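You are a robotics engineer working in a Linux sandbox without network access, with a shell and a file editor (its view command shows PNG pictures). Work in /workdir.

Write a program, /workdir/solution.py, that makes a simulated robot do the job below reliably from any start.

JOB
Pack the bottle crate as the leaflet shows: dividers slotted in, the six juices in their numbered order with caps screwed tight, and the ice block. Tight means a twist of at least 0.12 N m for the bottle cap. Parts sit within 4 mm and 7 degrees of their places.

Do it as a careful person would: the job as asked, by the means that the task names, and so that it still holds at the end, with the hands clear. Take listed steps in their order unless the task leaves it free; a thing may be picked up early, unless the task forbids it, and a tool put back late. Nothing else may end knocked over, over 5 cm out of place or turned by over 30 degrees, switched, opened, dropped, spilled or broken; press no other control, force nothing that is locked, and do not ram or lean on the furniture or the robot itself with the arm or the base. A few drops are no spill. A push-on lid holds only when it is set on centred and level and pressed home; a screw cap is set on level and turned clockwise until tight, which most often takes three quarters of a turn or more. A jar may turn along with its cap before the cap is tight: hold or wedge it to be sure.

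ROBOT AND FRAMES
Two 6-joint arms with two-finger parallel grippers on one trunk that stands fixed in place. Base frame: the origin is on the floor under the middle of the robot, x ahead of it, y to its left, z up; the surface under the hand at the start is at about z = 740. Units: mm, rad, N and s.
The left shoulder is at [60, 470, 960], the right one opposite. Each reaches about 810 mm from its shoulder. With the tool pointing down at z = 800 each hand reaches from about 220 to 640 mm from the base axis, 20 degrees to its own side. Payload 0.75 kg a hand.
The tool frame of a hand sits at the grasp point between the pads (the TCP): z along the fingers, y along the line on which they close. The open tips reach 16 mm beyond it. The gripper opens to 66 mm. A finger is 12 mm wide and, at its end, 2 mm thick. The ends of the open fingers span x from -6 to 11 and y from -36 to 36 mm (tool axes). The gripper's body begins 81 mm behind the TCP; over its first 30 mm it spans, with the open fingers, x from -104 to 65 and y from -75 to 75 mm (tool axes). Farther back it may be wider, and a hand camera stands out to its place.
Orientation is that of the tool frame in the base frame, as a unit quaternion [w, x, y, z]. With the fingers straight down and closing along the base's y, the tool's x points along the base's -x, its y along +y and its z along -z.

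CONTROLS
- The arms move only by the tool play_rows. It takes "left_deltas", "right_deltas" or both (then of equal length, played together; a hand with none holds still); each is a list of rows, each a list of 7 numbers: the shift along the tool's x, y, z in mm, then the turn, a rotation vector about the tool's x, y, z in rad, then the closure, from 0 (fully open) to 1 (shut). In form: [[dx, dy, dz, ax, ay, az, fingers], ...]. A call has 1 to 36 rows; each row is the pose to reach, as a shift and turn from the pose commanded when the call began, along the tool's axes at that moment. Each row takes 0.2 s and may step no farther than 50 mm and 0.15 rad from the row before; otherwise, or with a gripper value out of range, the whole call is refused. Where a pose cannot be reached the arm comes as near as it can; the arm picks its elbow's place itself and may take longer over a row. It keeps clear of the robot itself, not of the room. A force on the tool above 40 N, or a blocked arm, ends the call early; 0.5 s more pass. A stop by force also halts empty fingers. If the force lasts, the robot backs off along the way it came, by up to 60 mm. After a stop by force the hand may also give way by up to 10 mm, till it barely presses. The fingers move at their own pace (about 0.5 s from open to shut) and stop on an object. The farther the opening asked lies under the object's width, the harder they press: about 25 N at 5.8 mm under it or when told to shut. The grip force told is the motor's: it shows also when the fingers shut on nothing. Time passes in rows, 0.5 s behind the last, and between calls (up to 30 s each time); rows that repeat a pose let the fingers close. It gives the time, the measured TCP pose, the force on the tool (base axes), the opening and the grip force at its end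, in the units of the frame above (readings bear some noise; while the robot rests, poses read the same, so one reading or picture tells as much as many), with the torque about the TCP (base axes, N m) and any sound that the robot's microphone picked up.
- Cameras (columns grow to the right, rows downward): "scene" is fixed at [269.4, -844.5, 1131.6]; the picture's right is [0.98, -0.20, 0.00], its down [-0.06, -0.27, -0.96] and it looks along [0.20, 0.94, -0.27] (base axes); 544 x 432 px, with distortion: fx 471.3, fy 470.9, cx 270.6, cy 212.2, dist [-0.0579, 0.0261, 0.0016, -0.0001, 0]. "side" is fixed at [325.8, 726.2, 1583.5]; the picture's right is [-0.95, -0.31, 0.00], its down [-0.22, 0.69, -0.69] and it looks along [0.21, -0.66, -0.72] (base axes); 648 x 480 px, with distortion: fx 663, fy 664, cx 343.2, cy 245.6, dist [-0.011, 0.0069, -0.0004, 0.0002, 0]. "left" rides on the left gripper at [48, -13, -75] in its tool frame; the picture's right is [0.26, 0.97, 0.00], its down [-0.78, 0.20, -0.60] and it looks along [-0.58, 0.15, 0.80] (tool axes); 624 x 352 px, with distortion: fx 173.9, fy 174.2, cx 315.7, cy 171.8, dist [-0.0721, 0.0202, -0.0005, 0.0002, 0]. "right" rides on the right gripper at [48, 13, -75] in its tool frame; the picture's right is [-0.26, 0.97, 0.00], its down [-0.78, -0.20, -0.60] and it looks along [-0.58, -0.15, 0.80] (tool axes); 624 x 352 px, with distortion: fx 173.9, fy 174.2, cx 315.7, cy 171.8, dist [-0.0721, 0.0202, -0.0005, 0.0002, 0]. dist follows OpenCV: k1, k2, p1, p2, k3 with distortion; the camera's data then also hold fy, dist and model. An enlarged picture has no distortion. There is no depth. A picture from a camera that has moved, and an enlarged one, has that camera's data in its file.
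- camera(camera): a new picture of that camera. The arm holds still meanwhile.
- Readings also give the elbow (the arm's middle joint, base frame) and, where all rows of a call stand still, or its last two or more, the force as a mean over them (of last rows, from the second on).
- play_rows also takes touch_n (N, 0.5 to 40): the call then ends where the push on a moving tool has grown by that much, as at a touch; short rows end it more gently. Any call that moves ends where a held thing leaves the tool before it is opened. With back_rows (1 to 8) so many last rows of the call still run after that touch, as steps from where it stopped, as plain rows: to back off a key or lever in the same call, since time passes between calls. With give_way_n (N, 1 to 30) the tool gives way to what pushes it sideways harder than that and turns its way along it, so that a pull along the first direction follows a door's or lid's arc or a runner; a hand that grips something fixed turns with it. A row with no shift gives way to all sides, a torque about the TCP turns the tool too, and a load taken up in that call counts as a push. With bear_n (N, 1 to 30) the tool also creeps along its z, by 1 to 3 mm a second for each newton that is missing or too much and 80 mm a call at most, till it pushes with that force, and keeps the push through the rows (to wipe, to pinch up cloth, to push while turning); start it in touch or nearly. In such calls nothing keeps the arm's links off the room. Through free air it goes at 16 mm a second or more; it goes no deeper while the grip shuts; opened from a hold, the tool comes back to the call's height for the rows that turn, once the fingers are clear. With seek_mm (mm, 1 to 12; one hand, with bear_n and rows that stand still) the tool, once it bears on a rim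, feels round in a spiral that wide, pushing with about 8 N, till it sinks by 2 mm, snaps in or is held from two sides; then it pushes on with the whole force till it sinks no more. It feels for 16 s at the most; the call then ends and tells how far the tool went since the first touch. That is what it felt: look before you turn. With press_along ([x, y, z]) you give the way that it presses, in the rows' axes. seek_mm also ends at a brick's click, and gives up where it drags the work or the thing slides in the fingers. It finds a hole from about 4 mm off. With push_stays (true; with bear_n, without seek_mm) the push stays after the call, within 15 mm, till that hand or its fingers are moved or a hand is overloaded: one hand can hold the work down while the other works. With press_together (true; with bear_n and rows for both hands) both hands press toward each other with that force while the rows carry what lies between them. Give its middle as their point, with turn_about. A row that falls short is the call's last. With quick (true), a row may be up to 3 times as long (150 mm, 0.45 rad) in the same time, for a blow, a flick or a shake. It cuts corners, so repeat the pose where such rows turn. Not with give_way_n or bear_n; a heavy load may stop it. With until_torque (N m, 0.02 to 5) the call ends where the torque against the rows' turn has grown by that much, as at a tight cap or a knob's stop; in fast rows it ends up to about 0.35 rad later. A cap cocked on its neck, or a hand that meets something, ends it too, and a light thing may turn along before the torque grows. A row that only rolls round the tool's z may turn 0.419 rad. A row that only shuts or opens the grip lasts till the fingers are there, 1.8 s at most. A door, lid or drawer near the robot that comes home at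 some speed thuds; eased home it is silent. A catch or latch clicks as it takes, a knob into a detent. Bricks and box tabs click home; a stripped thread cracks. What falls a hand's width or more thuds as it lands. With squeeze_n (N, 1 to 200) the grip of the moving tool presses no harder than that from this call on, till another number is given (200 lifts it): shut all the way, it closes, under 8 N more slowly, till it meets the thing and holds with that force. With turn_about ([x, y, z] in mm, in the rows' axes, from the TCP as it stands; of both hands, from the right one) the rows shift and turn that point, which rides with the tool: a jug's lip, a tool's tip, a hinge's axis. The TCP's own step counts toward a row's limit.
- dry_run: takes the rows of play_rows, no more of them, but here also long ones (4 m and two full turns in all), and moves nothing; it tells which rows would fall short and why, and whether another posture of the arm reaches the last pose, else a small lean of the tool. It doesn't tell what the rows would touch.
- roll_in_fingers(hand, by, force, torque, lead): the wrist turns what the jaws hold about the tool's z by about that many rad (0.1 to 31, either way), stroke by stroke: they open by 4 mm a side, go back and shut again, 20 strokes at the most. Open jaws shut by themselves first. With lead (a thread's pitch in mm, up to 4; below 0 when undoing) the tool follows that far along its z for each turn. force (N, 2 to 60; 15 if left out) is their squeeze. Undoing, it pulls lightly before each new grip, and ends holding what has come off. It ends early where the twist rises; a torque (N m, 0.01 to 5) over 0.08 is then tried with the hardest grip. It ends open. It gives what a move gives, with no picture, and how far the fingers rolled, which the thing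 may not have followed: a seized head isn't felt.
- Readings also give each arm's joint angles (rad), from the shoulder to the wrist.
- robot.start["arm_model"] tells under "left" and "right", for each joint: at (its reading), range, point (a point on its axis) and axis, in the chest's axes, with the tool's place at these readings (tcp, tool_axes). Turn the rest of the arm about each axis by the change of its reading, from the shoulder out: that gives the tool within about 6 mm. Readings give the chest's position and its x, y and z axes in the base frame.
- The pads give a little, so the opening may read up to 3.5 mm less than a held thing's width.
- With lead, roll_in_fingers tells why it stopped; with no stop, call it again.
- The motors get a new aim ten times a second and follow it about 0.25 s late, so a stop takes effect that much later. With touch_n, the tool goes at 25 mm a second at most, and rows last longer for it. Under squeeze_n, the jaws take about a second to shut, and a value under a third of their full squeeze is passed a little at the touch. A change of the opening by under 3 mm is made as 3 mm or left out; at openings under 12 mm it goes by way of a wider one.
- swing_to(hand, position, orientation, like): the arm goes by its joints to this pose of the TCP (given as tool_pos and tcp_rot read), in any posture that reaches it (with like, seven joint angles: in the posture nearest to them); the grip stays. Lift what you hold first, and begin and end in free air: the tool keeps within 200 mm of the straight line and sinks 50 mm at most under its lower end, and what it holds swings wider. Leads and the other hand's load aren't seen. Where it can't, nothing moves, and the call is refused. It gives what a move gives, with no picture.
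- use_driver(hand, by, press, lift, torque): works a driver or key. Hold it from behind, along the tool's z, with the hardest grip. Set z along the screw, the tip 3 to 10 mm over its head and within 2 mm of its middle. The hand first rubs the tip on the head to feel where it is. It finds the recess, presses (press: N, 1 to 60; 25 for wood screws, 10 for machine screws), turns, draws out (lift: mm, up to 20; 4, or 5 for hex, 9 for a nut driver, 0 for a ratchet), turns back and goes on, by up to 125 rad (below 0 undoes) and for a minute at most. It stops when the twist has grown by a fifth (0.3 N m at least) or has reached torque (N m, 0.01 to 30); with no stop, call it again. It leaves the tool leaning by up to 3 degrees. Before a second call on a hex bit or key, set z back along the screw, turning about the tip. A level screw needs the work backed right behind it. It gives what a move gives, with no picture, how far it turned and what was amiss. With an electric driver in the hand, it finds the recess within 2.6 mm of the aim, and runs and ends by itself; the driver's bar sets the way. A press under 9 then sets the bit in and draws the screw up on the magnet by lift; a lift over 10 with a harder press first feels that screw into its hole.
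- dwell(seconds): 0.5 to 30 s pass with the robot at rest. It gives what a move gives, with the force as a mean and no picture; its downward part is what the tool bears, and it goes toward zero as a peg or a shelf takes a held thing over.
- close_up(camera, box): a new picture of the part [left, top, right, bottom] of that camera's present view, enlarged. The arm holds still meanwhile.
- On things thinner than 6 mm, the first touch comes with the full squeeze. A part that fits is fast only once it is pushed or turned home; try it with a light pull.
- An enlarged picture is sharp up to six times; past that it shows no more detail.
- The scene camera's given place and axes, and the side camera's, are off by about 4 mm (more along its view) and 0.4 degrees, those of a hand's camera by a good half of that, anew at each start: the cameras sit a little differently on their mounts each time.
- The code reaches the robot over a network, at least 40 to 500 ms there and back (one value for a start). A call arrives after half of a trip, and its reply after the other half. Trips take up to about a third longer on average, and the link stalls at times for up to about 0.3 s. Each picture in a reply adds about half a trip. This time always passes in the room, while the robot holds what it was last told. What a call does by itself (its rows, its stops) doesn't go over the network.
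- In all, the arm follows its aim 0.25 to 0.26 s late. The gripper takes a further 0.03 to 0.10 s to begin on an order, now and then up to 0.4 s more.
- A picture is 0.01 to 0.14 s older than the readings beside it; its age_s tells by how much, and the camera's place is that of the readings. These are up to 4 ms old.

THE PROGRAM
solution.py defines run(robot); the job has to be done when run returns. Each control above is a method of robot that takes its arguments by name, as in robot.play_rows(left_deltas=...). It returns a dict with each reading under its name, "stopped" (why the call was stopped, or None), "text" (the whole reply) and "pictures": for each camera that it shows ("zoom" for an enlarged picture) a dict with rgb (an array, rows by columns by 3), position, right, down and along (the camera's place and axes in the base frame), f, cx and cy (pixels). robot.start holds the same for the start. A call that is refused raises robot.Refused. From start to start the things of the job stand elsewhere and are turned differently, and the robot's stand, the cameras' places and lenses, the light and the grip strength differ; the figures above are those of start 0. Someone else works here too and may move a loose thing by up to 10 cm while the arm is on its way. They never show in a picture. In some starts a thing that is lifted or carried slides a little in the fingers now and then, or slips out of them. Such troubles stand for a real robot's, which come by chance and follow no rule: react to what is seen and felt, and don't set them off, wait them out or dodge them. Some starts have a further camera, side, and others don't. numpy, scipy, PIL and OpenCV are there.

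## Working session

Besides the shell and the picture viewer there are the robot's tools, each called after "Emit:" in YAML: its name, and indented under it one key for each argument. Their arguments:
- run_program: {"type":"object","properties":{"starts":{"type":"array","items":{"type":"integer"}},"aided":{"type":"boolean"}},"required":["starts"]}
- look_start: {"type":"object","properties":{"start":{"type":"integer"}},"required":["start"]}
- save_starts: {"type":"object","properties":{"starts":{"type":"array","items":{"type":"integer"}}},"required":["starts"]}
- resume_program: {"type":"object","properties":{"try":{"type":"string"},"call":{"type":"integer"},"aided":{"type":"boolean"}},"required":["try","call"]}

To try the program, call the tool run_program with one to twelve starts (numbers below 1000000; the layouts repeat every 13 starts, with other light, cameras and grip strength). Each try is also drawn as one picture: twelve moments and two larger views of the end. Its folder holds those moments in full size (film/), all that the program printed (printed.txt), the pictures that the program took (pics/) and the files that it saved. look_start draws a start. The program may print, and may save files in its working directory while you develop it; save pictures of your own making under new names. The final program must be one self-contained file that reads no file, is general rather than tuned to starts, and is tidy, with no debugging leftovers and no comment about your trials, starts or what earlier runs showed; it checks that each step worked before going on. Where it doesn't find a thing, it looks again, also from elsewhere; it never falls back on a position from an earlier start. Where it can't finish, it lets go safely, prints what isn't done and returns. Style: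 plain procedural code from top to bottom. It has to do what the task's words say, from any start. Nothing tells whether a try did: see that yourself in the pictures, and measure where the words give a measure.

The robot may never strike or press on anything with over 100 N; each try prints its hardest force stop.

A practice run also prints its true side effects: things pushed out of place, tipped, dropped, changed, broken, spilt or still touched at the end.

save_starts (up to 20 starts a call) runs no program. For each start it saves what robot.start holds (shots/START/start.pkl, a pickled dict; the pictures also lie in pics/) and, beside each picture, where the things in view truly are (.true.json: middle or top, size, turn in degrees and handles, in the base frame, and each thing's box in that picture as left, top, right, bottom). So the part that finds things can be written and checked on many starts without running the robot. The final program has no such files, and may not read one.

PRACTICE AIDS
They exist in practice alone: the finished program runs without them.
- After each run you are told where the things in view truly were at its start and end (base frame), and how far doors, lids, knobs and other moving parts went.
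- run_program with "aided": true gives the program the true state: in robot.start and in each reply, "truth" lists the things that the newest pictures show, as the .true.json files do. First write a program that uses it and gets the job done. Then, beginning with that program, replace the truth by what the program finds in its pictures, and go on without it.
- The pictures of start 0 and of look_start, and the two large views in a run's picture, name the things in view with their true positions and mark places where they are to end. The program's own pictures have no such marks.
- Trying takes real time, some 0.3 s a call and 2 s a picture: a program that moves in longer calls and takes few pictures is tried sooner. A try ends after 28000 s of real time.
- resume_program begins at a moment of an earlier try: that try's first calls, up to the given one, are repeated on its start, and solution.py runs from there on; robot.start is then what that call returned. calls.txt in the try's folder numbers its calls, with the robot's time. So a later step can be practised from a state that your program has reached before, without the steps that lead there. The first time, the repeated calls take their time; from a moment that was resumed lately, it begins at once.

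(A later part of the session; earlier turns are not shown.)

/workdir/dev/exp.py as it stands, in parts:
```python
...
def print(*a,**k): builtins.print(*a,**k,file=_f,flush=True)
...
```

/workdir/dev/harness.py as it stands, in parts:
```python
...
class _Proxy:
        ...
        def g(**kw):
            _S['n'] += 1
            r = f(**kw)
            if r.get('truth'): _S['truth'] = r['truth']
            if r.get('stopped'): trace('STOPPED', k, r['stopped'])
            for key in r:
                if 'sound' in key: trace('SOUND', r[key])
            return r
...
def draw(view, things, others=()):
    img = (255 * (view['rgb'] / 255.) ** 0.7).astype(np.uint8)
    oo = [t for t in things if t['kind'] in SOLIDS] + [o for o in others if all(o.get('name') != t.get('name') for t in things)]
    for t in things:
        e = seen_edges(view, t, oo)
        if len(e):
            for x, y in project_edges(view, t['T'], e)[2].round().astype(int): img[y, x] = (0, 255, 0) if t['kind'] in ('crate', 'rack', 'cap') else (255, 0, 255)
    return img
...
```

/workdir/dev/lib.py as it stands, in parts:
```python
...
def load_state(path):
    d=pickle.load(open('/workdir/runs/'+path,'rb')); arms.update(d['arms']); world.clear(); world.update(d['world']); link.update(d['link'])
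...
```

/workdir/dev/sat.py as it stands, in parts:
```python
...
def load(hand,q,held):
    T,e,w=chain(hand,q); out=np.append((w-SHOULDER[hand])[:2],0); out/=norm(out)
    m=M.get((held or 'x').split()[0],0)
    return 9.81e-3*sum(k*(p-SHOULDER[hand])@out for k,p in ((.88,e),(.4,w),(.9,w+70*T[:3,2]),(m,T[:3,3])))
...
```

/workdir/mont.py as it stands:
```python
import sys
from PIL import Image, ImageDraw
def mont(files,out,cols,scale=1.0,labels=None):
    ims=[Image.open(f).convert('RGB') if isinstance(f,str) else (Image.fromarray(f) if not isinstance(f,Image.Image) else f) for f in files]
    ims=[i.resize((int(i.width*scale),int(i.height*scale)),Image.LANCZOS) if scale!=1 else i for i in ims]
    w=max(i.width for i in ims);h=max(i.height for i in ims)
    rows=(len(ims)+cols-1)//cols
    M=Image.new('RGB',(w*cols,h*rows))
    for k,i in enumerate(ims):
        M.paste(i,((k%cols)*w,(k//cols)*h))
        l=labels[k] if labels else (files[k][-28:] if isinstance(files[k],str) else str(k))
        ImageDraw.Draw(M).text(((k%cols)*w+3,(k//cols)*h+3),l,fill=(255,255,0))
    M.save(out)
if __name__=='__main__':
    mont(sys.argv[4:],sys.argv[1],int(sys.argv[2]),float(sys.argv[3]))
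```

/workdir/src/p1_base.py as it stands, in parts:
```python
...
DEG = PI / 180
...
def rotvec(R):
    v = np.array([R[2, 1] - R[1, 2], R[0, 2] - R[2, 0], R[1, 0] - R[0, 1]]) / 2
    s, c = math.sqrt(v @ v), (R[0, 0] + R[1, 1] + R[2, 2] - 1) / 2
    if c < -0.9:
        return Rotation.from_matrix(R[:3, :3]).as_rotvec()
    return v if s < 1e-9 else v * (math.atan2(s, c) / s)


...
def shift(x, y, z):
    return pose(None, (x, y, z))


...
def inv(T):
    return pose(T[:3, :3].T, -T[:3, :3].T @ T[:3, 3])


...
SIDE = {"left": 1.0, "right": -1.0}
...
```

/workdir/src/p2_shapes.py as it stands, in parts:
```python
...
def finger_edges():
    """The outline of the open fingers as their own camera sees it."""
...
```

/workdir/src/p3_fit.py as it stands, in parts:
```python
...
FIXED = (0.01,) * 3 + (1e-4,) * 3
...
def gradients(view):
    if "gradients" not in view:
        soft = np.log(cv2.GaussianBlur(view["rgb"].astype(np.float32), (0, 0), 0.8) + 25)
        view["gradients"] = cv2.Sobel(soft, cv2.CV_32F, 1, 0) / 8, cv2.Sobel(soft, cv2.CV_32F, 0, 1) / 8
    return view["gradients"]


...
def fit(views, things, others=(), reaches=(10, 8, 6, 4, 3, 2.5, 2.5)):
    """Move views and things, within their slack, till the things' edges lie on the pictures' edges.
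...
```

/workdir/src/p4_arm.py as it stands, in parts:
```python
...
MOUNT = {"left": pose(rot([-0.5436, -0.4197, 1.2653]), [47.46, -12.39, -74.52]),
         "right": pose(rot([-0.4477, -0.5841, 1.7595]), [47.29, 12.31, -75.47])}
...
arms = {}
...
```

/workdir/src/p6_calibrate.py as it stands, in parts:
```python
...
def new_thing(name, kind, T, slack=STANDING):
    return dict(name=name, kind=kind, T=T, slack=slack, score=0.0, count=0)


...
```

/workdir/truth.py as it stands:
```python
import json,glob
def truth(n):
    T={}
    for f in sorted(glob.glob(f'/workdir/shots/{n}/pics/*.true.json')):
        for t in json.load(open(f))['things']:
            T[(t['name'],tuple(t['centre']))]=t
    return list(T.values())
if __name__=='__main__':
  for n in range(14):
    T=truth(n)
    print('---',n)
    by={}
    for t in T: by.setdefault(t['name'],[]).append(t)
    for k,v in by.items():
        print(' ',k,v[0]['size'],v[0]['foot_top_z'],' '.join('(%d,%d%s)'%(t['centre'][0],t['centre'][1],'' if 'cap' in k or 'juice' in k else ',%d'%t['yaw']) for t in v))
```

```bash
cd /workdir; cat > dev/m5.py <<'E'
exec(open('/workdir/dev/lib.py').read())
import re
for d in sorted(glob.glob('/workdir/runs/04[5-9]_*')+glob.glob('/workdir/runs/05*_*')):
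    run=d.split('/')[-1]; st=sorted(int(g.split('_')[-1][:-4]) for g in glob.glob(d+'/state_*.pkl'))
    if not st: continue
    load_state(f'{run}/state_{st[0]}.pkl'); txt=open(d+'/out.txt').read()
    for h in SIDE:
        a=arms[h]; m=a.get('measured_mount')
        z=[float(x) for x in re.findall(r'refind cap \d %s <\S+ \S+ (\S+)'%h,txt)]
        mis=[float(x) for x in re.findall(r"\('%s', [\d.]+, ([\d.]+)\)"%h[0],txt.split('\n')[0])]
        print(run,h[0],*(('-',) if m is None else ((m[:3,3]-MOUNT[h][:3,3]).round(1),(rotvec(inv(MOUNT[h])@m)/DEG).round(2))),'cal',(a['mount'][:3,3]-(MOUNT[h] if m is None else m)[:3,3]).round(1),(rotvec(inv(MOUNT[h] if m is None else m)@a['mount'])/DEG).round(2),'capz %.1f'%(np.mean(z)-740 if z else 0),'mis %.1f'%np.mean(mis))
E
python3 dev/m5.py
```

```text
045_start47 l [ 4.4  0.6 -3.4] [-0.04  0.09 -0.09] cal [-0.2 -0.2  0. ] [-0.08  0.08  0.08] capz 0.5 mis 1.1
045_start47 r [-0.7  0.3  0.7] [-0.1  -0.02  0.05] cal [0.3 0.1 0.1] [-0.22 -0.04 -0.04] capz 0.5 mis 0.9
045_start48 l [ 1.8 -3.5 -1.7] [-0.01  0.01 -0.33] cal [ 0.  -0.3  0. ] [-0.11  0.09  0.04] capz -0.1 mis 1.1
045_start48 r [-0.6 -0.1 -2.4] [-0.07  0.01  0.14] cal [-0.   0.2 -0. ] [-0.09 -0.11 -0.08] capz 0.4 mis 1.0
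045_start49 l [ 2.7 -1.6 -4.9] [ 0.08  0.04 -0.14] cal [-0.2 -0.2 -0. ] [0.03 0.08 0.04] capz 1.0 mis 1.0
045_start49 r [ 1.6  1.  -3.1] [ 0.09 -0.03  0.31] cal [-0.1  0.1 -0.1] [ 0.03 -0.1  -0.08] capz 0.2 mis 1.0
045_start50 l [0.  1.3 0.9] [ 0.03  0.12 -0.1 ] cal [-0.1 -0.1 -0. ] [ 0.02  0.05 -0.01] capz 0.0 mis 0.6
045_start50 r [-0.9 -0.2  3.2] [0.04 0.05 0.12] cal [-0.3  0.  -0. ] [ 0.01 -0.05 -0.08] capz 0.4 mis 1.0
046_start51 l [ 0.4 -3.7 -1.9] [-0.05  0.06 -0.09] cal [-0.  -0.3 -0. ] [-0.14  0.16  0.1 ] capz 0.0 mis 0.9
046_start51 r [ 0.3 -0.  -2.1] [-0.13  0.02  0.08] cal [0.1 0.  0. ] [-0.19 -0.02 -0.02] capz 0.5 mis 1.1
046_start55 l [ 0.  -1.  -1.3] [ 0.03  0.2  -0.07] cal [-0.3 -0.3 -0. ] [-0.03  0.17  0.14] capz 1.0 mis 1.5
046_start55 r [-1.1  2.8  1.2] [0.1  0.03 0.39] cal [-0.3  0.1 -0.2] [ 0.02 -0.07 -0.07] capz -0.8 mis 1.9
046_start56 l [ 1.7 -1.5 -5. ] [ 0.1   0.18 -0.35] cal [-0.2 -0.2 -0.2] [0.06 0.12 0.08] capz 0.1 mis 1.4
046_start56 r [ 0.8  0.6 -0.9] [0.07 0.09 0.28] cal [-0.2 -0.1 -0.1] [ 0.04 -0.01 -0.04] capz 0.7 mis 1.2
046_start59 l [-0.1 -0.   1.1] [-0.1  -0.05 -0.22] cal [-0.1 -0.2  0.1] [-0.11  0.15  0.11] capz 0.7 mis 1.2
046_start59 r [ 6.2  0.4 -4.1] [ 0.01 -0.1   0.1 ] cal [-0.2  0.4 -0.1] [-0.07 -0.21 -0.08] capz 0.5 mis 1.2
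047_start52 l [ 1.2  0.6 -0.9] [-0.01  0.13 -0.29] cal [-0.1 -0.1 -0.1] [-0.09  0.06  0.05] capz 0.7 mis 1.2
047_start52 r [ 0.8 -0.9  1.8] [-0.07 -0.03  0.22] cal [0.3 0.  0. ] [-0.19 -0.02  0.01] capz 1.6 mis 1.0
047_start53 l [ 0.  -2.3 -1.9] [ 0.09  0.01 -0.33] cal [ 0.   0.  -0.3] [-0.04  0.03  0.01] capz 1.2 mis 1.4
047_start53 r [ 3.5  0.6 -3.4] [-0.12  0.01  0.27] cal [ 0.5 -0.4  0.1] [-0.25  0.13  0.05] capz 1.6 mis 1.0
047_start54 l [-0.5  1.5 -1.2] [-0.04  0.06 -0.13] cal [-0.5  0.  -0.3] [ 0.11  0.05 -0.02] capz 0.0 mis 1.2
047_start54 r [ 2.7  0.6 -1.1] [-0.03  0.03 -0.01] cal [-0.1 -0.  -0.3] [ 0.   -0.06 -0.06] capz 0.6 mis 1.3
047_start57 l [ 1.1 -1.5 -0.9] [ 0.03  0.09 -0.41] cal [-0.2 -0.3 -0.1] [-0.06  0.13  0.12] capz 0.9 mis 1.4
047_start57 r [-0.1 -0.6  3.4] [-0.15  0.03  0.16] cal [ 0.  -0.1 -0.1] [-0.12  0.   -0.07] capz 0.2 mis 1.1
049_start58 l [ 0.1 -0.6 -0.5] [-0.18  0.08 -0.03] cal [-0.2 -0.2 -0.1] [-0.12  0.09  0.05] capz 1.8 mis 1.4
049_start58 r [0.  1.9 0.6] [-0.03 -0.    0.34] cal [-0.   0.3 -0.1] [-0.14 -0.19 -0.12] capz 0.9 mis 1.0
049_start60 l [ 0.8 -0.3 -3.5] [ 0.03  0.1  -0.21] cal [-0.2 -0.2  0.1] [-0.06  0.12  0.1 ] capz 1.0 mis 1.0
049_start60 r [ 0.1  0.1 -1.4] [-0.09  0.05 -0.05] cal [ 0.2 -0.  -0. ] [-0.19  0.   -0.  ] capz 0.6 mis 1.0
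049_start61 l [ 5.5 -1.2 -6.1] [-0.05 -0.03 -0.23] cal [-0.1 -0.2 -0.1] [-0.11  0.04 -0.  ] capz 0.5 mis 1.4
049_start61 r [-1.1  2.2  0.4] [-0.2   0.12  0.08] cal [0.1 0.1 0.1] [-0.17 -0.08 -0.06] capz 0.5 mis 1.0
049_start72 l [-1.4  1.5  0.4] [-0.08  0.06 -0.09] cal [-0.1 -0.1  0. ] [-0.1   0.14  0.1 ] capz 1.2 mis 1.0
049_start72 r [-1.4  1.   3.5] [-0.01  0.17 -0.75] cal [-0.3 -0.7 -0.7] [0.38 0.57 0.51] capz -2.7 mis 3.2
050_start63 l [ 3.4 -2.6 -5.5] [ 0.05  0.07 -0.38] cal [-0.3  0.1 -0.2] [ 0.12  0.02 -0.03] capz 0.0 mis 0.9
050_start63 r [-0.4 -0.2  0. ] [-0.01 -0.11  0.24] cal [-0.1  0.3 -0. ] [-0.12 -0.15 -0.15] capz 0.3 mis 1.0
050_start71 l [-1.  -0.4 -1.9] [-0.04 -0.04 -0.1 ] cal [-0.4 -0.  -0.3] [ 0.09  0.03 -0.  ] capz 1.8 mis 1.4
050_start71 r [ 1.5  1.6 -4. ] [-0.    0.02  0.27] cal [-0.1 -0.1 -0.2] [-0.02 -0.01  0.  ] capz 0.7 mis 1.0
050_start72 l [-1.4  1.5  0.4] [-0.07  0.06 -0.09] cal [-0.  -0.2  0. ] [-0.11  0.15  0.11] capz 0.7 mis 1.1
050_start72 r [-1.4  1.   3.5] [-0.    0.17 -0.75] cal [-0.3 -0.7 -0.7] [0.4  0.57 0.51] capz -3.8 mis 3.2
050_start85 l [ 0.2  1.  -1.4] [ 0.04  0.05 -0.46] cal [-0.4 -0.6 -0.2] [0.06 0.26 0.19] capz 0.5 mis 1.5
050_start85 r [ 2.9  1.5 -2.9] [ 0.03 -0.    0.33] cal [-0.2 -0.1 -0.2] [0.03 0.04 0.11] capz 0.0 mis 1.7
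```

```bash
cd /workdir; cat > dev/m6.py <<'E'
exec(open('/workdir/dev/pic.py').read().split("if __name__")[0])
def mount_views(run):
    out={}
    for f in sorted(glob.glob(f'/workdir/runs/{run}/pics/*_zoom.json'))[:14]:
        j=json.load(open(f))
        if 500<j['f']<580:
            h='left' if 'left' not in out else 'right'
            out[h]=dict(rgb=np.ascontiguousarray(cv2.imread(f[:-4]+'png')[...,::-1]),f=j['f'],c=np.array([j['cx'],j['cy']]),T=MOUNT[h],hand=h,hands=[],slack=(3,3,3,.005,.005,.005))
    return out
if __name__=='__main__':
    ims=[]
    for run in sys.argv[1:]:
        for h,v in mount_views(run).items():
            if h=='left': continue
            fingers=dict(new_thing("fingers","fingers",np.eye(4),FIXED),edges=finger_edges())
            fit([v],[fingers],reaches=(40,30,20,14,10,6,4,3))
            print(run,h,v['f'],v['c'],fingers['score'],v['T'][:3,3]-MOUNT[h][:3,3],rotvec(inv(MOUNT[h])@v['T'])/DEG)
            ims.append(draw(v,[fingers],s=2,gamma=0.55))
    cv2.imwrite('/workdir/m.png',np.vstack(ims)[...,::-1])
E
python3 dev/m6.py 050_start72 050_start85
```

```text
050_start72 right 524.9 [314.4 224.5] 0.7767094373703003 [-1.42  0.96  3.5 ] [-0.    0.17 -0.75]
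050_start85 right 524.9 [314.4 224.5] 0.953988254070282 [ 2.88  1.5  -2.87] [ 0.03 -0.    0.33]
```

View /workdir/m.png

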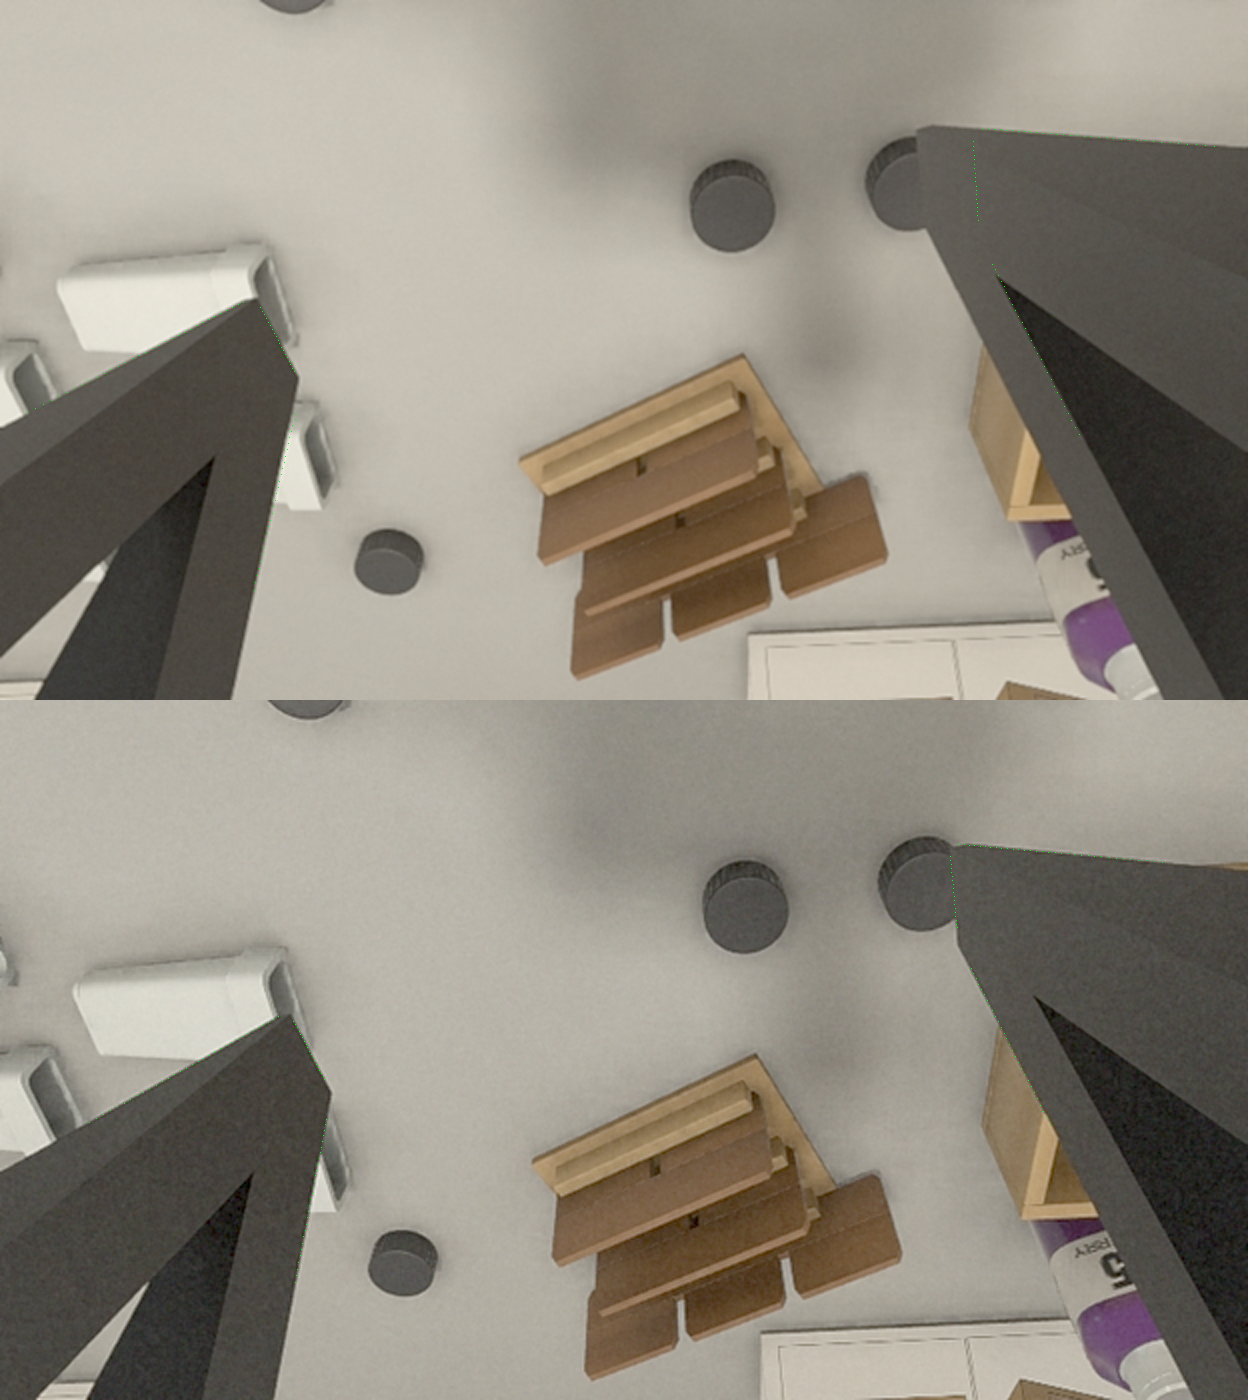

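```bash
cd /workdir; cat > dev/m7.py <<'E'
exec(open('/workdir/dev/m6.py').read().split("if __name__=='__main__':\n    ims")[0])
runs={}
for d in sorted(glob.glob('/workdir/runs/0[3-5]*_start*')): 
    if os.path.exists(d+'/out.txt') and 'sightings' in open(d+'/out.txt').readline(): runs[d.split('_start')[1]]=d.split('/')[-1]
for run in runs.values():
  for h,v0 in mount_views(run).items():
    gradients(v0); out=[]
    t=time.time()
    for step in [np.zeros(3),*(5*np.eye(3)),*(-5*np.eye(3))]:
        v=dict(v0,T=shift(*step)@MOUNT[h])
        fingers=dict(new_thing("fingers","fingers",np.eye(4),FIXED),edges=finger_edges())
        fit([v],[fingers],reaches=(40,30,20,14,10,6,4,3)); out.append((fingers['score'],v['T']))
    b=max(out,key=lambda o:o[0])
    print(run,h[0],np.array([o[0] for o in out]),(b[1][:3,3]-MOUNT[h][:3,3]).round(1),(b[1][:3,3]-out[0][1][:3,3]).round(1),'%.1f'%(time.time()-t))
E
sed -i '1i import os' dev/m7.py; python3 dev/m7.py
```

```text
035_start20 l [1.   1.   0.87 1.   1.   1.   1.  ] [ 1.  -2.  -1.6] [0. 0. 0.] 0.1
035_start20 r [0.93 0.93 0.93 0.84 0.46 0.83 0.93] [ 2.5  1.8 -3.1] [ 0. -0. -0.] 0.1
035_start21 l [0.99 0.99 0.82 0.99 0.99 0.99 0.99] [ 0.1  0.4 -1. ] [0. 0. 0.] 0.1
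035_start21 r [0.99 0.99 0.99 0.99 0.41 0.84 0.99] [ 2.7  1.4 -3.8] [ 0. -0. -0.] 0.1
035_start22 l [1.   1.   1.   1.   1.   0.78 1.  ] [ 1.2  1.1 -3.3] [0. 0. 0.] 0.1
035_start22 r [0.99 0.99 0.99 0.99 0.55 0.81 0.99] [1.3 1.3 0. ] [0. 0. 0.] 0.1
035_start23 l [1.   1.   0.46 0.8  0.81 1.   1.  ] [ 1.1 -3.1 -5.2] [0. 0. 0.] 0.1
035_start23 r [0.98 0.98 0.4  0.98 0.98 0.98 0.99] [ 0.2 -3.3  0.2] [ 0. -0. -0.] 0.1
042_start24 l [0.98 0.98 0.81 0.98 0.47 0.98 0.98] [ 0.  -1.9 -0.6] [0. 0. 0.] 0.1
042_start24 r [1.   1.   1.   1.   1.   0.85 1.  ] [-0.4  1.8 -3. ] [0. 0. 0.] 0.1
040_start26 l [1.   1.   0.84 1.   1.   1.   1.  ] [-0.2 -0.3 -5.1] [ 0.  0. -0.] 0.1
040_start26 r [0.99 0.99 0.99 0.99 0.99 0.83 0.99] [-0.   1.   1.8] [0. 0. 0.] 0.1
040_start28 l [1.   1.   1.   1.   0.62 0.43 1.  ] [0.3 2.6 1. ] [0. 0. 0.] 0.1
040_start28 r [0.99 0.99 0.61 0.99 0.99 0.82 0.99] [-0.2 -0.3 -2.4] [-0.  0.  0.] 0.1
040_start32 l [0.99 0.99 0.99 0.99 0.99 0.55 0.99] [0.1 1.2 0.7] [0. 0. 0.] 0.1
040_start32 r [0.98 0.98 0.98 0.98 0.98 0.85 0.98] [ 2.   1.8 -4. ] [0. 0. 0.] 0.1
041_start25 l [0.98 0.98 0.45 0.98 0.98 0.98 0.98] [ 1.2 -1.8 -2.9] [0. 0. 0.] 0.1
041_start25 r [0.96 0.96 0.96 0.96 0.96 0.79 0.96] [-1.7  0.9  1.5] [0. 0. 0.] 0.1
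041_start27 l [0.98 0.98 0.81 0.98 0.98 0.78 0.98] [-0.7 -0.8 -0.3] [0. 0. 0.] 0.1
041_start27 r [0.2  0.17 0.35 0.27 0.29 0.25 0.23] [-3.2  5.6 -1.8] [ 0.4  6.4 -2.8] 0.1
042_start29 l [0.98 0.98 0.83 0.98 0.98 0.78 0.98] [ 3.  -0.5 -0.8] [0. 0. 0.] 0.1
042_start29 r [0.95 0.95 0.95 0.95 0.41 0.89 0.95] [ 1.2  0.6 -0.8] [-0.  0.  0.] 0.1
042_start30 l [0.99 0.99 0.88 0.99 0.99 0.79 0.99] [ 0.9  0.9 -3.2] [0. 0. 0.] 0.1
042_start30 r [0.4  0.25 0.32 0.28 0.27 0.42 0.36] [ 0.1 -9.4  1.5] [  3.2 -10.7   3. ] 0.1
042_start31 l [0.99 0.99 0.9  0.99 0.99 0.99 0.99] [ 1.8 -1.7 -6.1] [0. 0. 0.] 0.1
042_start31 r [0.96 0.96 0.96 0.96 0.96 0.96 0.96] [ 0.6 -1.3  2.6] [0. 0. 0.] 0.1
042_start33 l [0.99 0.99 0.99 0.99 0.99 0.72 0.99] [-1.1  1.5  0.5] [-0.  0. -0.] 0.1
042_start33 r [0.98 0.98 0.3  0.98 0.25 0.98 0.98] [ 4.2 -1.3 -1.1] [ 0. -0. -0.] 0.1
042_start34 l [0.96 0.96 0.84 0.96 0.96 0.96 0.96] [ 0.7 -0.5 -0.4] [0. 0. 0.] 0.1
042_start34 r [0.98 0.98 0.98 0.98 0.98 0.78 0.98] [-0.1  1.4 -0.6] [-0.  0.  0.] 0.1
042_start35 l [0.99 0.99 0.88 0.99 0.99 0.99 0.99] [ 3.6 -1.1 -2.1] [-0. -0.  0.] 0.1
042_start35 r [0.99 0.99 0.99 0.99 0.72 0.85 0.99] [ 2.9  1.5 -5.7] [0. 0. 0.] 0.1
042_start36 l [1.   1.   1.   1.   1.   0.43 1.  ] [ 0.9  1.7 -1. ] [0. 0. 0.] 0.1
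042_start36 r [0.97 0.97 0.44 0.97 0.97 0.97 0.97] [ 1.9 -1.5 -1.6] [0. 0. 0.] 0.1
043_start37 l [0.98 0.98 0.79 0.98 0.98 0.67 0.98] [-2.9 -0.6  0.4] [0. 0. 0.] 0.1
043_start37 r [0.99 0.99 0.99 0.99 0.99 0.84 0.99] [ 1.6  2.2 -1. ] [0. 0. 0.] 0.1
043_start43 l [0.99 0.99 0.75 0.99 0.99 0.99 0.99] [-1.4 -0.9 -3.6] [0. 0. 0.] 0.1
043_start43 r [0.99 0.99 0.99 0.99 0.99 0.4  0.99] [-2.6  1.   0.5] [0. 0. 0.] 0.1
043_start44 l [0.99 0.99 0.99 0.99 0.99 0.49 0.99] [-2.1  1.8  2.1] [0. 0. 0.] 0.1
043_start44 r [0.96 0.96 0.77 0.96 0.96 0.67 0.96] [ 0.3 -0.9  0.3] [0. 0. 0.] 0.1
043_start46 l [0.99 0.34 0.99 0.99 0.99 0.58 0.99] [-3.2  2.4  1.5] [ 0.  0. -0.] 0.1
043_start46 r [1.   1.   0.43 1.   1.   0.86 1.  ] [ 0.3 -0.9 -4.7] [0. 0. 0.] 0.1
045_start47 l [0.98 0.98 0.83 0.98 0.4  0.75 0.98] [ 4.4  0.6 -3.4] [0. 0. 0.] 0.1
045_start47 r [0.98 0.98 0.97 0.97 0.98 0.77 0.98] [-0.7  0.3  0.7] [0. 0. 0.] 0.1
045_start48 l [0.98 0.98 0.86 0.86 0.98 0.98 0.98] [ 1.8 -3.5 -1.7] [-0.  0. -0.] 0.1
045_start48 r [1.   1.   0.47 1.   1.   0.8  1.  ] [-0.6 -0.1 -2.4] [0. 0. 0.] 0.1
045_start49 l [1.   1.   0.89 1.   0.61 1.   1.  ] [ 2.7 -1.6 -4.9] [0. 0. 0.] 0.1
045_start49 r [1.   1.   1.   1.   0.5  0.86 1.  ] [ 1.6  1.  -3.1] [0. 0. 0.] 0.1
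045_start50 l [1.   1.   1.   1.   0.68 0.58 1.  ] [0.  1.3 0.9] [0. 0. 0.] 0.1
045_start50 r [0.99 0.99 0.99 0.99 0.99 0.99 0.99] [-0.9 -0.2  3.2] [0. 0. 0.] 0.1
046_start51 l [1.   1.   0.38 0.87 1.   1.   1.  ] [ 0.4 -3.7 -1.9] [0. 0. 0.] 0.1
046_start51 r [0.99 0.99 0.99 0.99 0.99 0.86 0.99] [ 0.2 -0.  -2.1] [-0.  0.  0.] 0.1
046_start55 l [0.99 0.99 0.82 0.99 0.99 0.99 0.99] [ 0.  -1.  -1.3] [ 0. -0.  0.] 0.1
046_start55 r [0.96 0.96 0.95 0.94 0.64 0.34 0.94] [-1.1  2.8  1.2] [0. 0. 0.] 0.1
046_start56 l [1.   1.   0.89 1.   0.47 1.   1.  ] [ 1.7 -1.5 -5. ] [0. 0. 0.] 0.1
046_start56 r [0.99 0.99 0.99 0.99 0.99 0.79 0.99] [ 0.8  0.6 -0.9] [ 0. -0. -0.] 0.1
046_start59 l [1.   1.   0.83 1.   1.   0.47 1.  ] [-0.1 -0.   1.1] [0. 0. 0.] 0.1
046_start59 r [0.94 0.94 0.59 0.94 0.24 0.85 0.94] [ 6.2  0.4 -4.1] [ 0. -0. -0.] 0.1
047_start52 l [0.99 0.99 0.85 0.99 0.99 0.71 0.99] [ 1.2  0.6 -0.9] [0. 0. 0.] 0.1
047_start52 r [1. 1. 1. 1. 1. 1. 1.] [ 0.8 -0.9  1.8] [0. 0. 0.] 0.1
047_start53 l [0.99 0.99 0.83 0.99 0.99 0.99 0.99] [ 0.  -2.3 -1.9] [-0. -0.  0.] 0.1
047_start53 r [0.2  0.22 0.35 0.22 0.25 0.23 0.21] [-2.9  5.6 -1.6] [-1.5  6.7 -1.3] 0.1
047_start54 l [0.97 0.97 0.97 0.97 0.97 0.97 0.97] [-0.5  1.5 -1.2] [0. 0. 0.] 0.1
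047_start54 r [0.98 0.98 0.98 0.98 0.4  0.98 0.98] [ 2.7  0.6 -1.1] [0. 0. 0.] 0.1
047_start57 l [1.   1.   0.82 1.   1.   1.   1.  ] [ 1.1 -1.5 -0.9] [0. 0. 0.] 0.1
047_start57 r [0.97 0.97 0.97 0.97 0.97 0.64 0.97] [-0.1 -0.6  3.4] [0. 0. 0.] 0.1
049_start58 l [1.   1.   0.83 1.   1.   0.69 1.  ] [ 0.1 -0.6 -0.5] [0. 0. 0.] 0.1
049_start58 r [0.99 0.99 0.99 0.99 0.99 0.84 0.99] [0.  1.9 0.6] [-0.  0.  0.] 0.1
049_start60 l [0.99 0.99 0.85 0.99 0.99 0.99 0.99] [ 0.8 -0.3 -3.5] [0. 0. 0.] 0.1
049_start60 r [0.98 0.98 0.98 0.98 0.98 0.84 0.98] [ 0.1  0.1 -1.4] [0. 0. 0.] 0.1
049_start61 l [0.99 0.99 0.87 0.99 0.99 0.78 0.99] [ 5.5 -1.2 -6.1] [0. 0. 0.] 0.1
049_start61 r [0.99 0.99 0.99 0.99 0.99 0.81 0.99] [-1.1  2.2  0.4] [0. 0. 0.] 0.1
050_start72 l [0.99 0.99 0.99 0.99 0.99 0.49 0.99] [-1.4  1.5  0.4] [0. 0. 0.] 0.1
050_start72 r [0.78 0.78 0.97 0.78 0.78 0.63 0.78] [ 0.5  4.2 -3.4] [ 1.9  3.2 -6.9] 0.1
050_start63 l [0.99 0.99 0.66 0.85 0.45 0.99 0.99] [ 3.4 -2.6 -5.5] [0. 0. 0.] 0.1
050_start63 r [0.99 0.99 0.99 0.99 0.99 0.82 0.99] [-0.4 -0.2  0. ] [0. 0. 0.] 0.1
050_start71 l [0.99 0.99 0.81 0.99 0.99 0.99 0.99] [-1.1 -0.4 -1.8] [-0. -0.  0.] 0.1
050_start71 r [0.96 0.96 0.81 0.96 0.96 0.83 0.96] [ 1.5  1.6 -4. ] [0. 0. 0.] 0.1
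050_start85 l [0.99 0.99 0.84 0.99 0.99 0.35 0.99] [ 0.2  1.  -1.4] [ 0.  0. -0.] 0.1
050_start85 r [0.95 0.95 0.95 0.84 0.31 0.83 0.96] [ 2.9  1.5 -2.9] [ 0. -0. -0.] 0.1
```

```bash
cd /workdir; cat src/p6_calibrate.py; cat src/p8_survey.py; wc -l src/*
```

```text
# ---------------------------------------------------------------- calibrating the arms

OFFSET_SLACK = np.array([0.02, 0.015, 0.015, 0.05, 0.03, 0.05])
MOUNT_SLACK = np.array([0.4, 0.4, 0.4, 0.005, 0.005, 0.005])


def new_thing(name, kind, T, slack=STANDING):
    return dict(name=name, kind=kind, T=T, slack=slack, score=0.0, count=0)


def measure_mount(hand):
    """Place the camera on its hand by the outline of the open fingers."""
    view = dict(zoom(hand, (215, 100, 415, 212)), T=MOUNT[hand], hands=[], slack=(3, 3, 3, 0.005, 0.005, 0.005))
    fingers = dict(new_thing("fingers", "fingers", np.eye(4), FIXED), edges=finger_edges())
    fit([view], [fingers], reaches=(40, 30, 20, 14, 10, 6, 4, 3))
    if fingers["score"] > 0.75:
        arms[hand].update(mount=view["T"], measured_mount=view["T"])
    return fingers["score"] > 0.75


def sight_crate(view, guesses):
    """The crate as one view of uncertain pose shows it, or None."""
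    best = None
    for T in guesses:
        for reaches in ((14, 12, 10, 8, 6, 4, 3, 2.5, 2.5), (6, 5, 4, 3, 2.5, 2.5)):
            trial, crate = dict(view, slack=UNCALIBRATED), new_thing("crate", "crate", T, FIXED)
            fit([trial], [crate], reaches=reaches)
            crate.update(hand=view["hand"], read=view["read"], seen=inv(trial["T"]) @ crate["T"], merit=crate["score"] * crate["count"] ** 0.2)
            if crate["score"] > 0.5 and crate["count"] > 200 and (best is None or crate["merit"] > best["merit"]):
                best = crate
    return best


def search_crate(view, guess, radius, yaws):
    found = sweep([view], new_thing("crate", "crate", guess), radius, yaws, step=5.0, blur=3)
    return sight_crate(view, [T @ upright(0, 0, 0, half_turn) for T in found for half_turn in (0, PI)])


def calibrate(sightings):
    """Set the joint offsets and mounts that make all sightings of the crate agree; gives the crate's pose."""
    first = camera_pose(sightings[0]["hand"], sightings[0]["read"] + arms[sightings[0]["hand"]]["offset"]) @ sightings[0]["seen"]

    def unpack(x):
        found = {hand: (x[k:k + 6] * OFFSET_SLACK, nudge(arms[hand].get("measured_mount", MOUNT[hand]), x[k + 6:k + 12] * MOUNT_SLACK, np.array([0, 0, TIP])))
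                 for hand, k in zip(SIDE, (0, 12))}
        return found, upright(first[0, 3] + 40 * x[24], first[1, 3] + 40 * x[25], TABLE, yaw_of(first) + 0.3 * x[26])

    def misfits(x):
        found, crate = unpack(x)
        out = []
        for s in sightings:
            offset, mount = found[s["hand"]]
            D = inv(crate) @ forward(s["hand"], s["read"] + offset) @ mount @ s["seen"]
            turn = rotvec(D)
            turn = rotvec(D @ upright(0, 0, 0, PI)) if abs(turn[2]) > PI / 2 else turn
            out.append(np.r_[apply(D, (0, 0, 50)) - (0, 0, 50), turn / 0.0045])
        return np.array(out)

    x, weight = np.zeros(27), np.ones((len(sightings), 1))
    for _ in range(10):
        r = misfits(x)
        J = np.array([(weight * (misfits(x + d) - r)).ravel() / 1e-3 for d in 1e-3 * np.eye(27)]).T
        x -= np.linalg.solve(J.T @ J + np.eye(27), J.T @ (weight * r).ravel() + x)
        r = np.linalg.norm(misfits(x), axis=1, keepdims=True)
        weight = 1 / np.sqrt(1 + (r / 4) ** 2)
    found, crate = unpack(x)
    for s, misfit in zip(sightings, r.ravel()):
        s["misfit"] = misfit
    for hand, (offset, mount) in found.items():
        arms[hand].update(offset=offset, mount=mount)
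    turned = sum(np.sign(math.cos(yaw_of(inv(crate) @ camera_pose(s["hand"], s["read"]) @ s["seen"]))) for s in sightings)
    return crate @ upright(0, 0, 0, PI * (turned < 0))


def refresh(view):
    view["T"] = view["believed"] = camera_pose(view["hand"], view["read"] + arms[view["hand"]]["offset"])


# ---------------------------------------------------------------- the first look round

STATIONS = ((360, 90, -0.3, 0.0), (610, 90, -0.5, 0.45), (610, 330, -0.1, 0.3), (360, 330, 0.0, 0.0))


def survey_views(turn=0.0):
    """Pictures of the whole table, from four stations on each side."""
    views = []
    for hand, s in SIDE.items():
        for x, y, heading, lean in STATIONS:
            travel(hand, within_reach(hand, looking_at(hand, (x, y * s, TABLE), heading * s + turn, lean, 400)))
            if "measured_mount" not in arms[hand]:
                measure_mount(hand)
            views.append(zoom(hand, (123, 0, 507, 216)))
    return views


def level(T, z=TABLE):
    return upright(T[0, 3], T[1, 3], z, yaw_of(T))


def first_sight_of_crate(views):
    for place, _ in likely_places(views, "crate", table_grid(), 4):
        for view in views_of(views, shift(*place), 3):
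            sighting = search_crate(view, shift(*place), 70, np.radians(PROBES["crate"][3]))
            if sighting and sighting["score"] > 0.75:
                return sighting
    return None


def calibration_poses(hand, crate, count=5):
    """Poses high over the table that show the crate, with joint angles as unlike as can be."""
    middle = apply(crate, (0, 0, 45))
    outward = math.atan2(*(middle - SHOULDER[hand])[1::-1])
    poses = [looking_at(hand, middle, outward + turn, lean, distance, roll) for distance in (290, 350) for turn in (0, -0.5, 0.5)
             for lean in (0.0, 0.25, 0.5, 0.75) for roll in (0, -0.7, 0.7, -1.4, 1.4)]
    found = [(T, inverse(hand, T, REACH - 8)) for T in poses]
    found = [(T, q) for T, q in found if q is not None and q[4] > 0.45 and (coarse_arm(hand, q) @ (0, 0, 1, -1)).min() > TABLE + 165]
    chosen = found[:1]
    while len(chosen) < min(count, len(found)):
        chosen.append(max(found, key=lambda item: min(norm((item[1] - q) * (2, 1, 1, 1.5, 1, 0.6)) for _, q in chosen)))
    return [T for T, _ in sorted(chosen, key=lambda item: item[1][5])]


def calibrate_on_crate(first):
    """Show the crate to each hand from several sides and work out where the arms truly are."""
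    sightings, views = [first], []
    crate = calibrate(sightings)
    for hand in SIDE:
        for T in calibration_poses(hand, crate):
            travel(hand, T)
            known = sum(s["hand"] == hand for s in sightings)
            views.append(zoom_on(hand, corners(dict(kind="crate", T=crate)), 12 if known > 1 else 40))
            sighting = search_crate(views[-1], crate, 15 if known > 1 else 60, np.radians([-6, -3, 0, 3, 6]))
            if sighting:
                sightings.append(sighting)
                crate = calibrate(sightings)
        travel(hand, resting_pose(hand))
    for view in views:
        refresh(view)
    sightings = [s for s in (sight_crate(view, [crate, crate @ upright(0, 0, 0, PI)]) for view in views) if s]
    if any(sum(s["hand"] == hand for s in sightings) < 3 for hand in SIDE):
        raise Trouble("the crate was not seen well enough")
    world["crate"] = new_thing("crate", "crate", calibrate(sightings))
    trace("sightings", [(s["hand"][0], round(s["score"], 2), round(float(s["misfit"]), 1)) for s in sightings], [arms[h]["offset"] * 1000 for h in SIDE])  #DBG


def find_dividers(views):
    for name, y in RACK_SLOTS.items():
        world[name] = new_thing(name, name.split()[0], world["rack"]["T"] @ shift(0, y, 6))
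    fit(views_of(views, world["rack"]["T"]), [world[name] for name in RACK_SLOTS], others_than(), (4, 3, 2.5))
    for name, y in RACK_SLOTS.items():
        world[name].update(base="rack", seat=shift((inv(world["rack"]["T"]) @ world[name]["T"])[0, 3], y, 6))


def find_all(views):
    """Enter into the world whatever is missing from it and can be seen."""
    for name in BOTTLES[:5] + ["ice", "rack"] + BOTTLES[5:]:
        if name not in world:
            found = candidates(views, name, table_grid(), 6)
            if found and found[0]["merit"] > 0.55 * SURE[found[0]["kind"]]:
                world[name] = found[0]
                if name == "rack":
                    find_dividers(views)
    missing = [name for name in CAPS if name not in world]
    for cap in candidates(views, "cap", table_grid(), 12) if missing else []:
        if missing and cap["merit"] > 0.6 * SURE["cap"] and gap_to_things(moved_balls(cap["T"], np.array([[0, 0, 8.0, 0]])), others_than()) > 8:
            name = missing.pop(0)
            world[name] = dict(cap, name=name)
    return [name for name in BOTTLES + CAPS + ["ice", "rack"] if name not in world]


def find_clutter(views):
    """Note the places on the table that show edges from all sides, though no thing of the job stands there."""
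    grid = table_grid((440, 0), (240, 560), 9)
    plain, busy = np.zeros((2, len(grid)))
    for view in views:
        seen = unhidden(view, grid, [])
        for thing in others_than():
            seen &= ~hidden(grid, view["T"][:3, 3], thing["T"], SOLIDS[thing["kind"]], -16.0 if thing["kind"] == "cap" else -36.0)
        edges = cv2.dilate((np.hypot(*gradients(view)).max(2) > 0.04).astype(np.uint8), np.ones((13, 13), np.uint8))
        found = np.pad(edges, 1)[grid_pixels(view, grid, np.zeros((1, 3)))][:, 0] > 0
        plain += seen & ~found
        busy += seen & found
    cluttered = grid[(busy > 1) & (plain == 0), :2]
    cluttered = cluttered[(cdist(cluttered, cluttered) < 20).sum(1) > 5]
    link["clutter"] = cKDTree(cluttered) if len(cluttered) else None


def find_rest(views):
    """Find what is missing from the world; if these views don't show it, look from elsewhere."""
    for turn in (0.5, -0.5, None):
        missing = find_all(views)
        if not missing or turn is None:
            break
        views = survey_views(turn)
    keep("survey", (views, world))  #DBG
    trace("found", [(n, t["T"][:2, 3].round().tolist(), round(t.get("merit", 0), 2)) for n, t in world.items() if not t.get("base")])  #DBG
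    if missing:
        raise Trouble("not found: " + ", ".join(missing))
    find_clutter(views)


def look_round():
    views = survey_views()
    first = first_sight_of_crate(views) or first_sight_of_crate(survey_views(0.5))
    if not first:
        raise Trouble("the crate was not found")
    calibrate_on_crate(first)
    for view in views:
        refresh(view)
    find_rest(views)


   162 src/p1_base.py
   171 src/p2_shapes.py
   195 src/p3_fit.py
   218 src/p4_arm.py
   209 src/p5_plan.py
    78 src/p6_calibrate.py
   114 src/p7_find.py
   134 src/p8_survey.py
   247 src/pa_look.py
   166 src/pb_grip.py
   260 src/pc_hands.py
   606 src/pz_job.py
  2560 total
```

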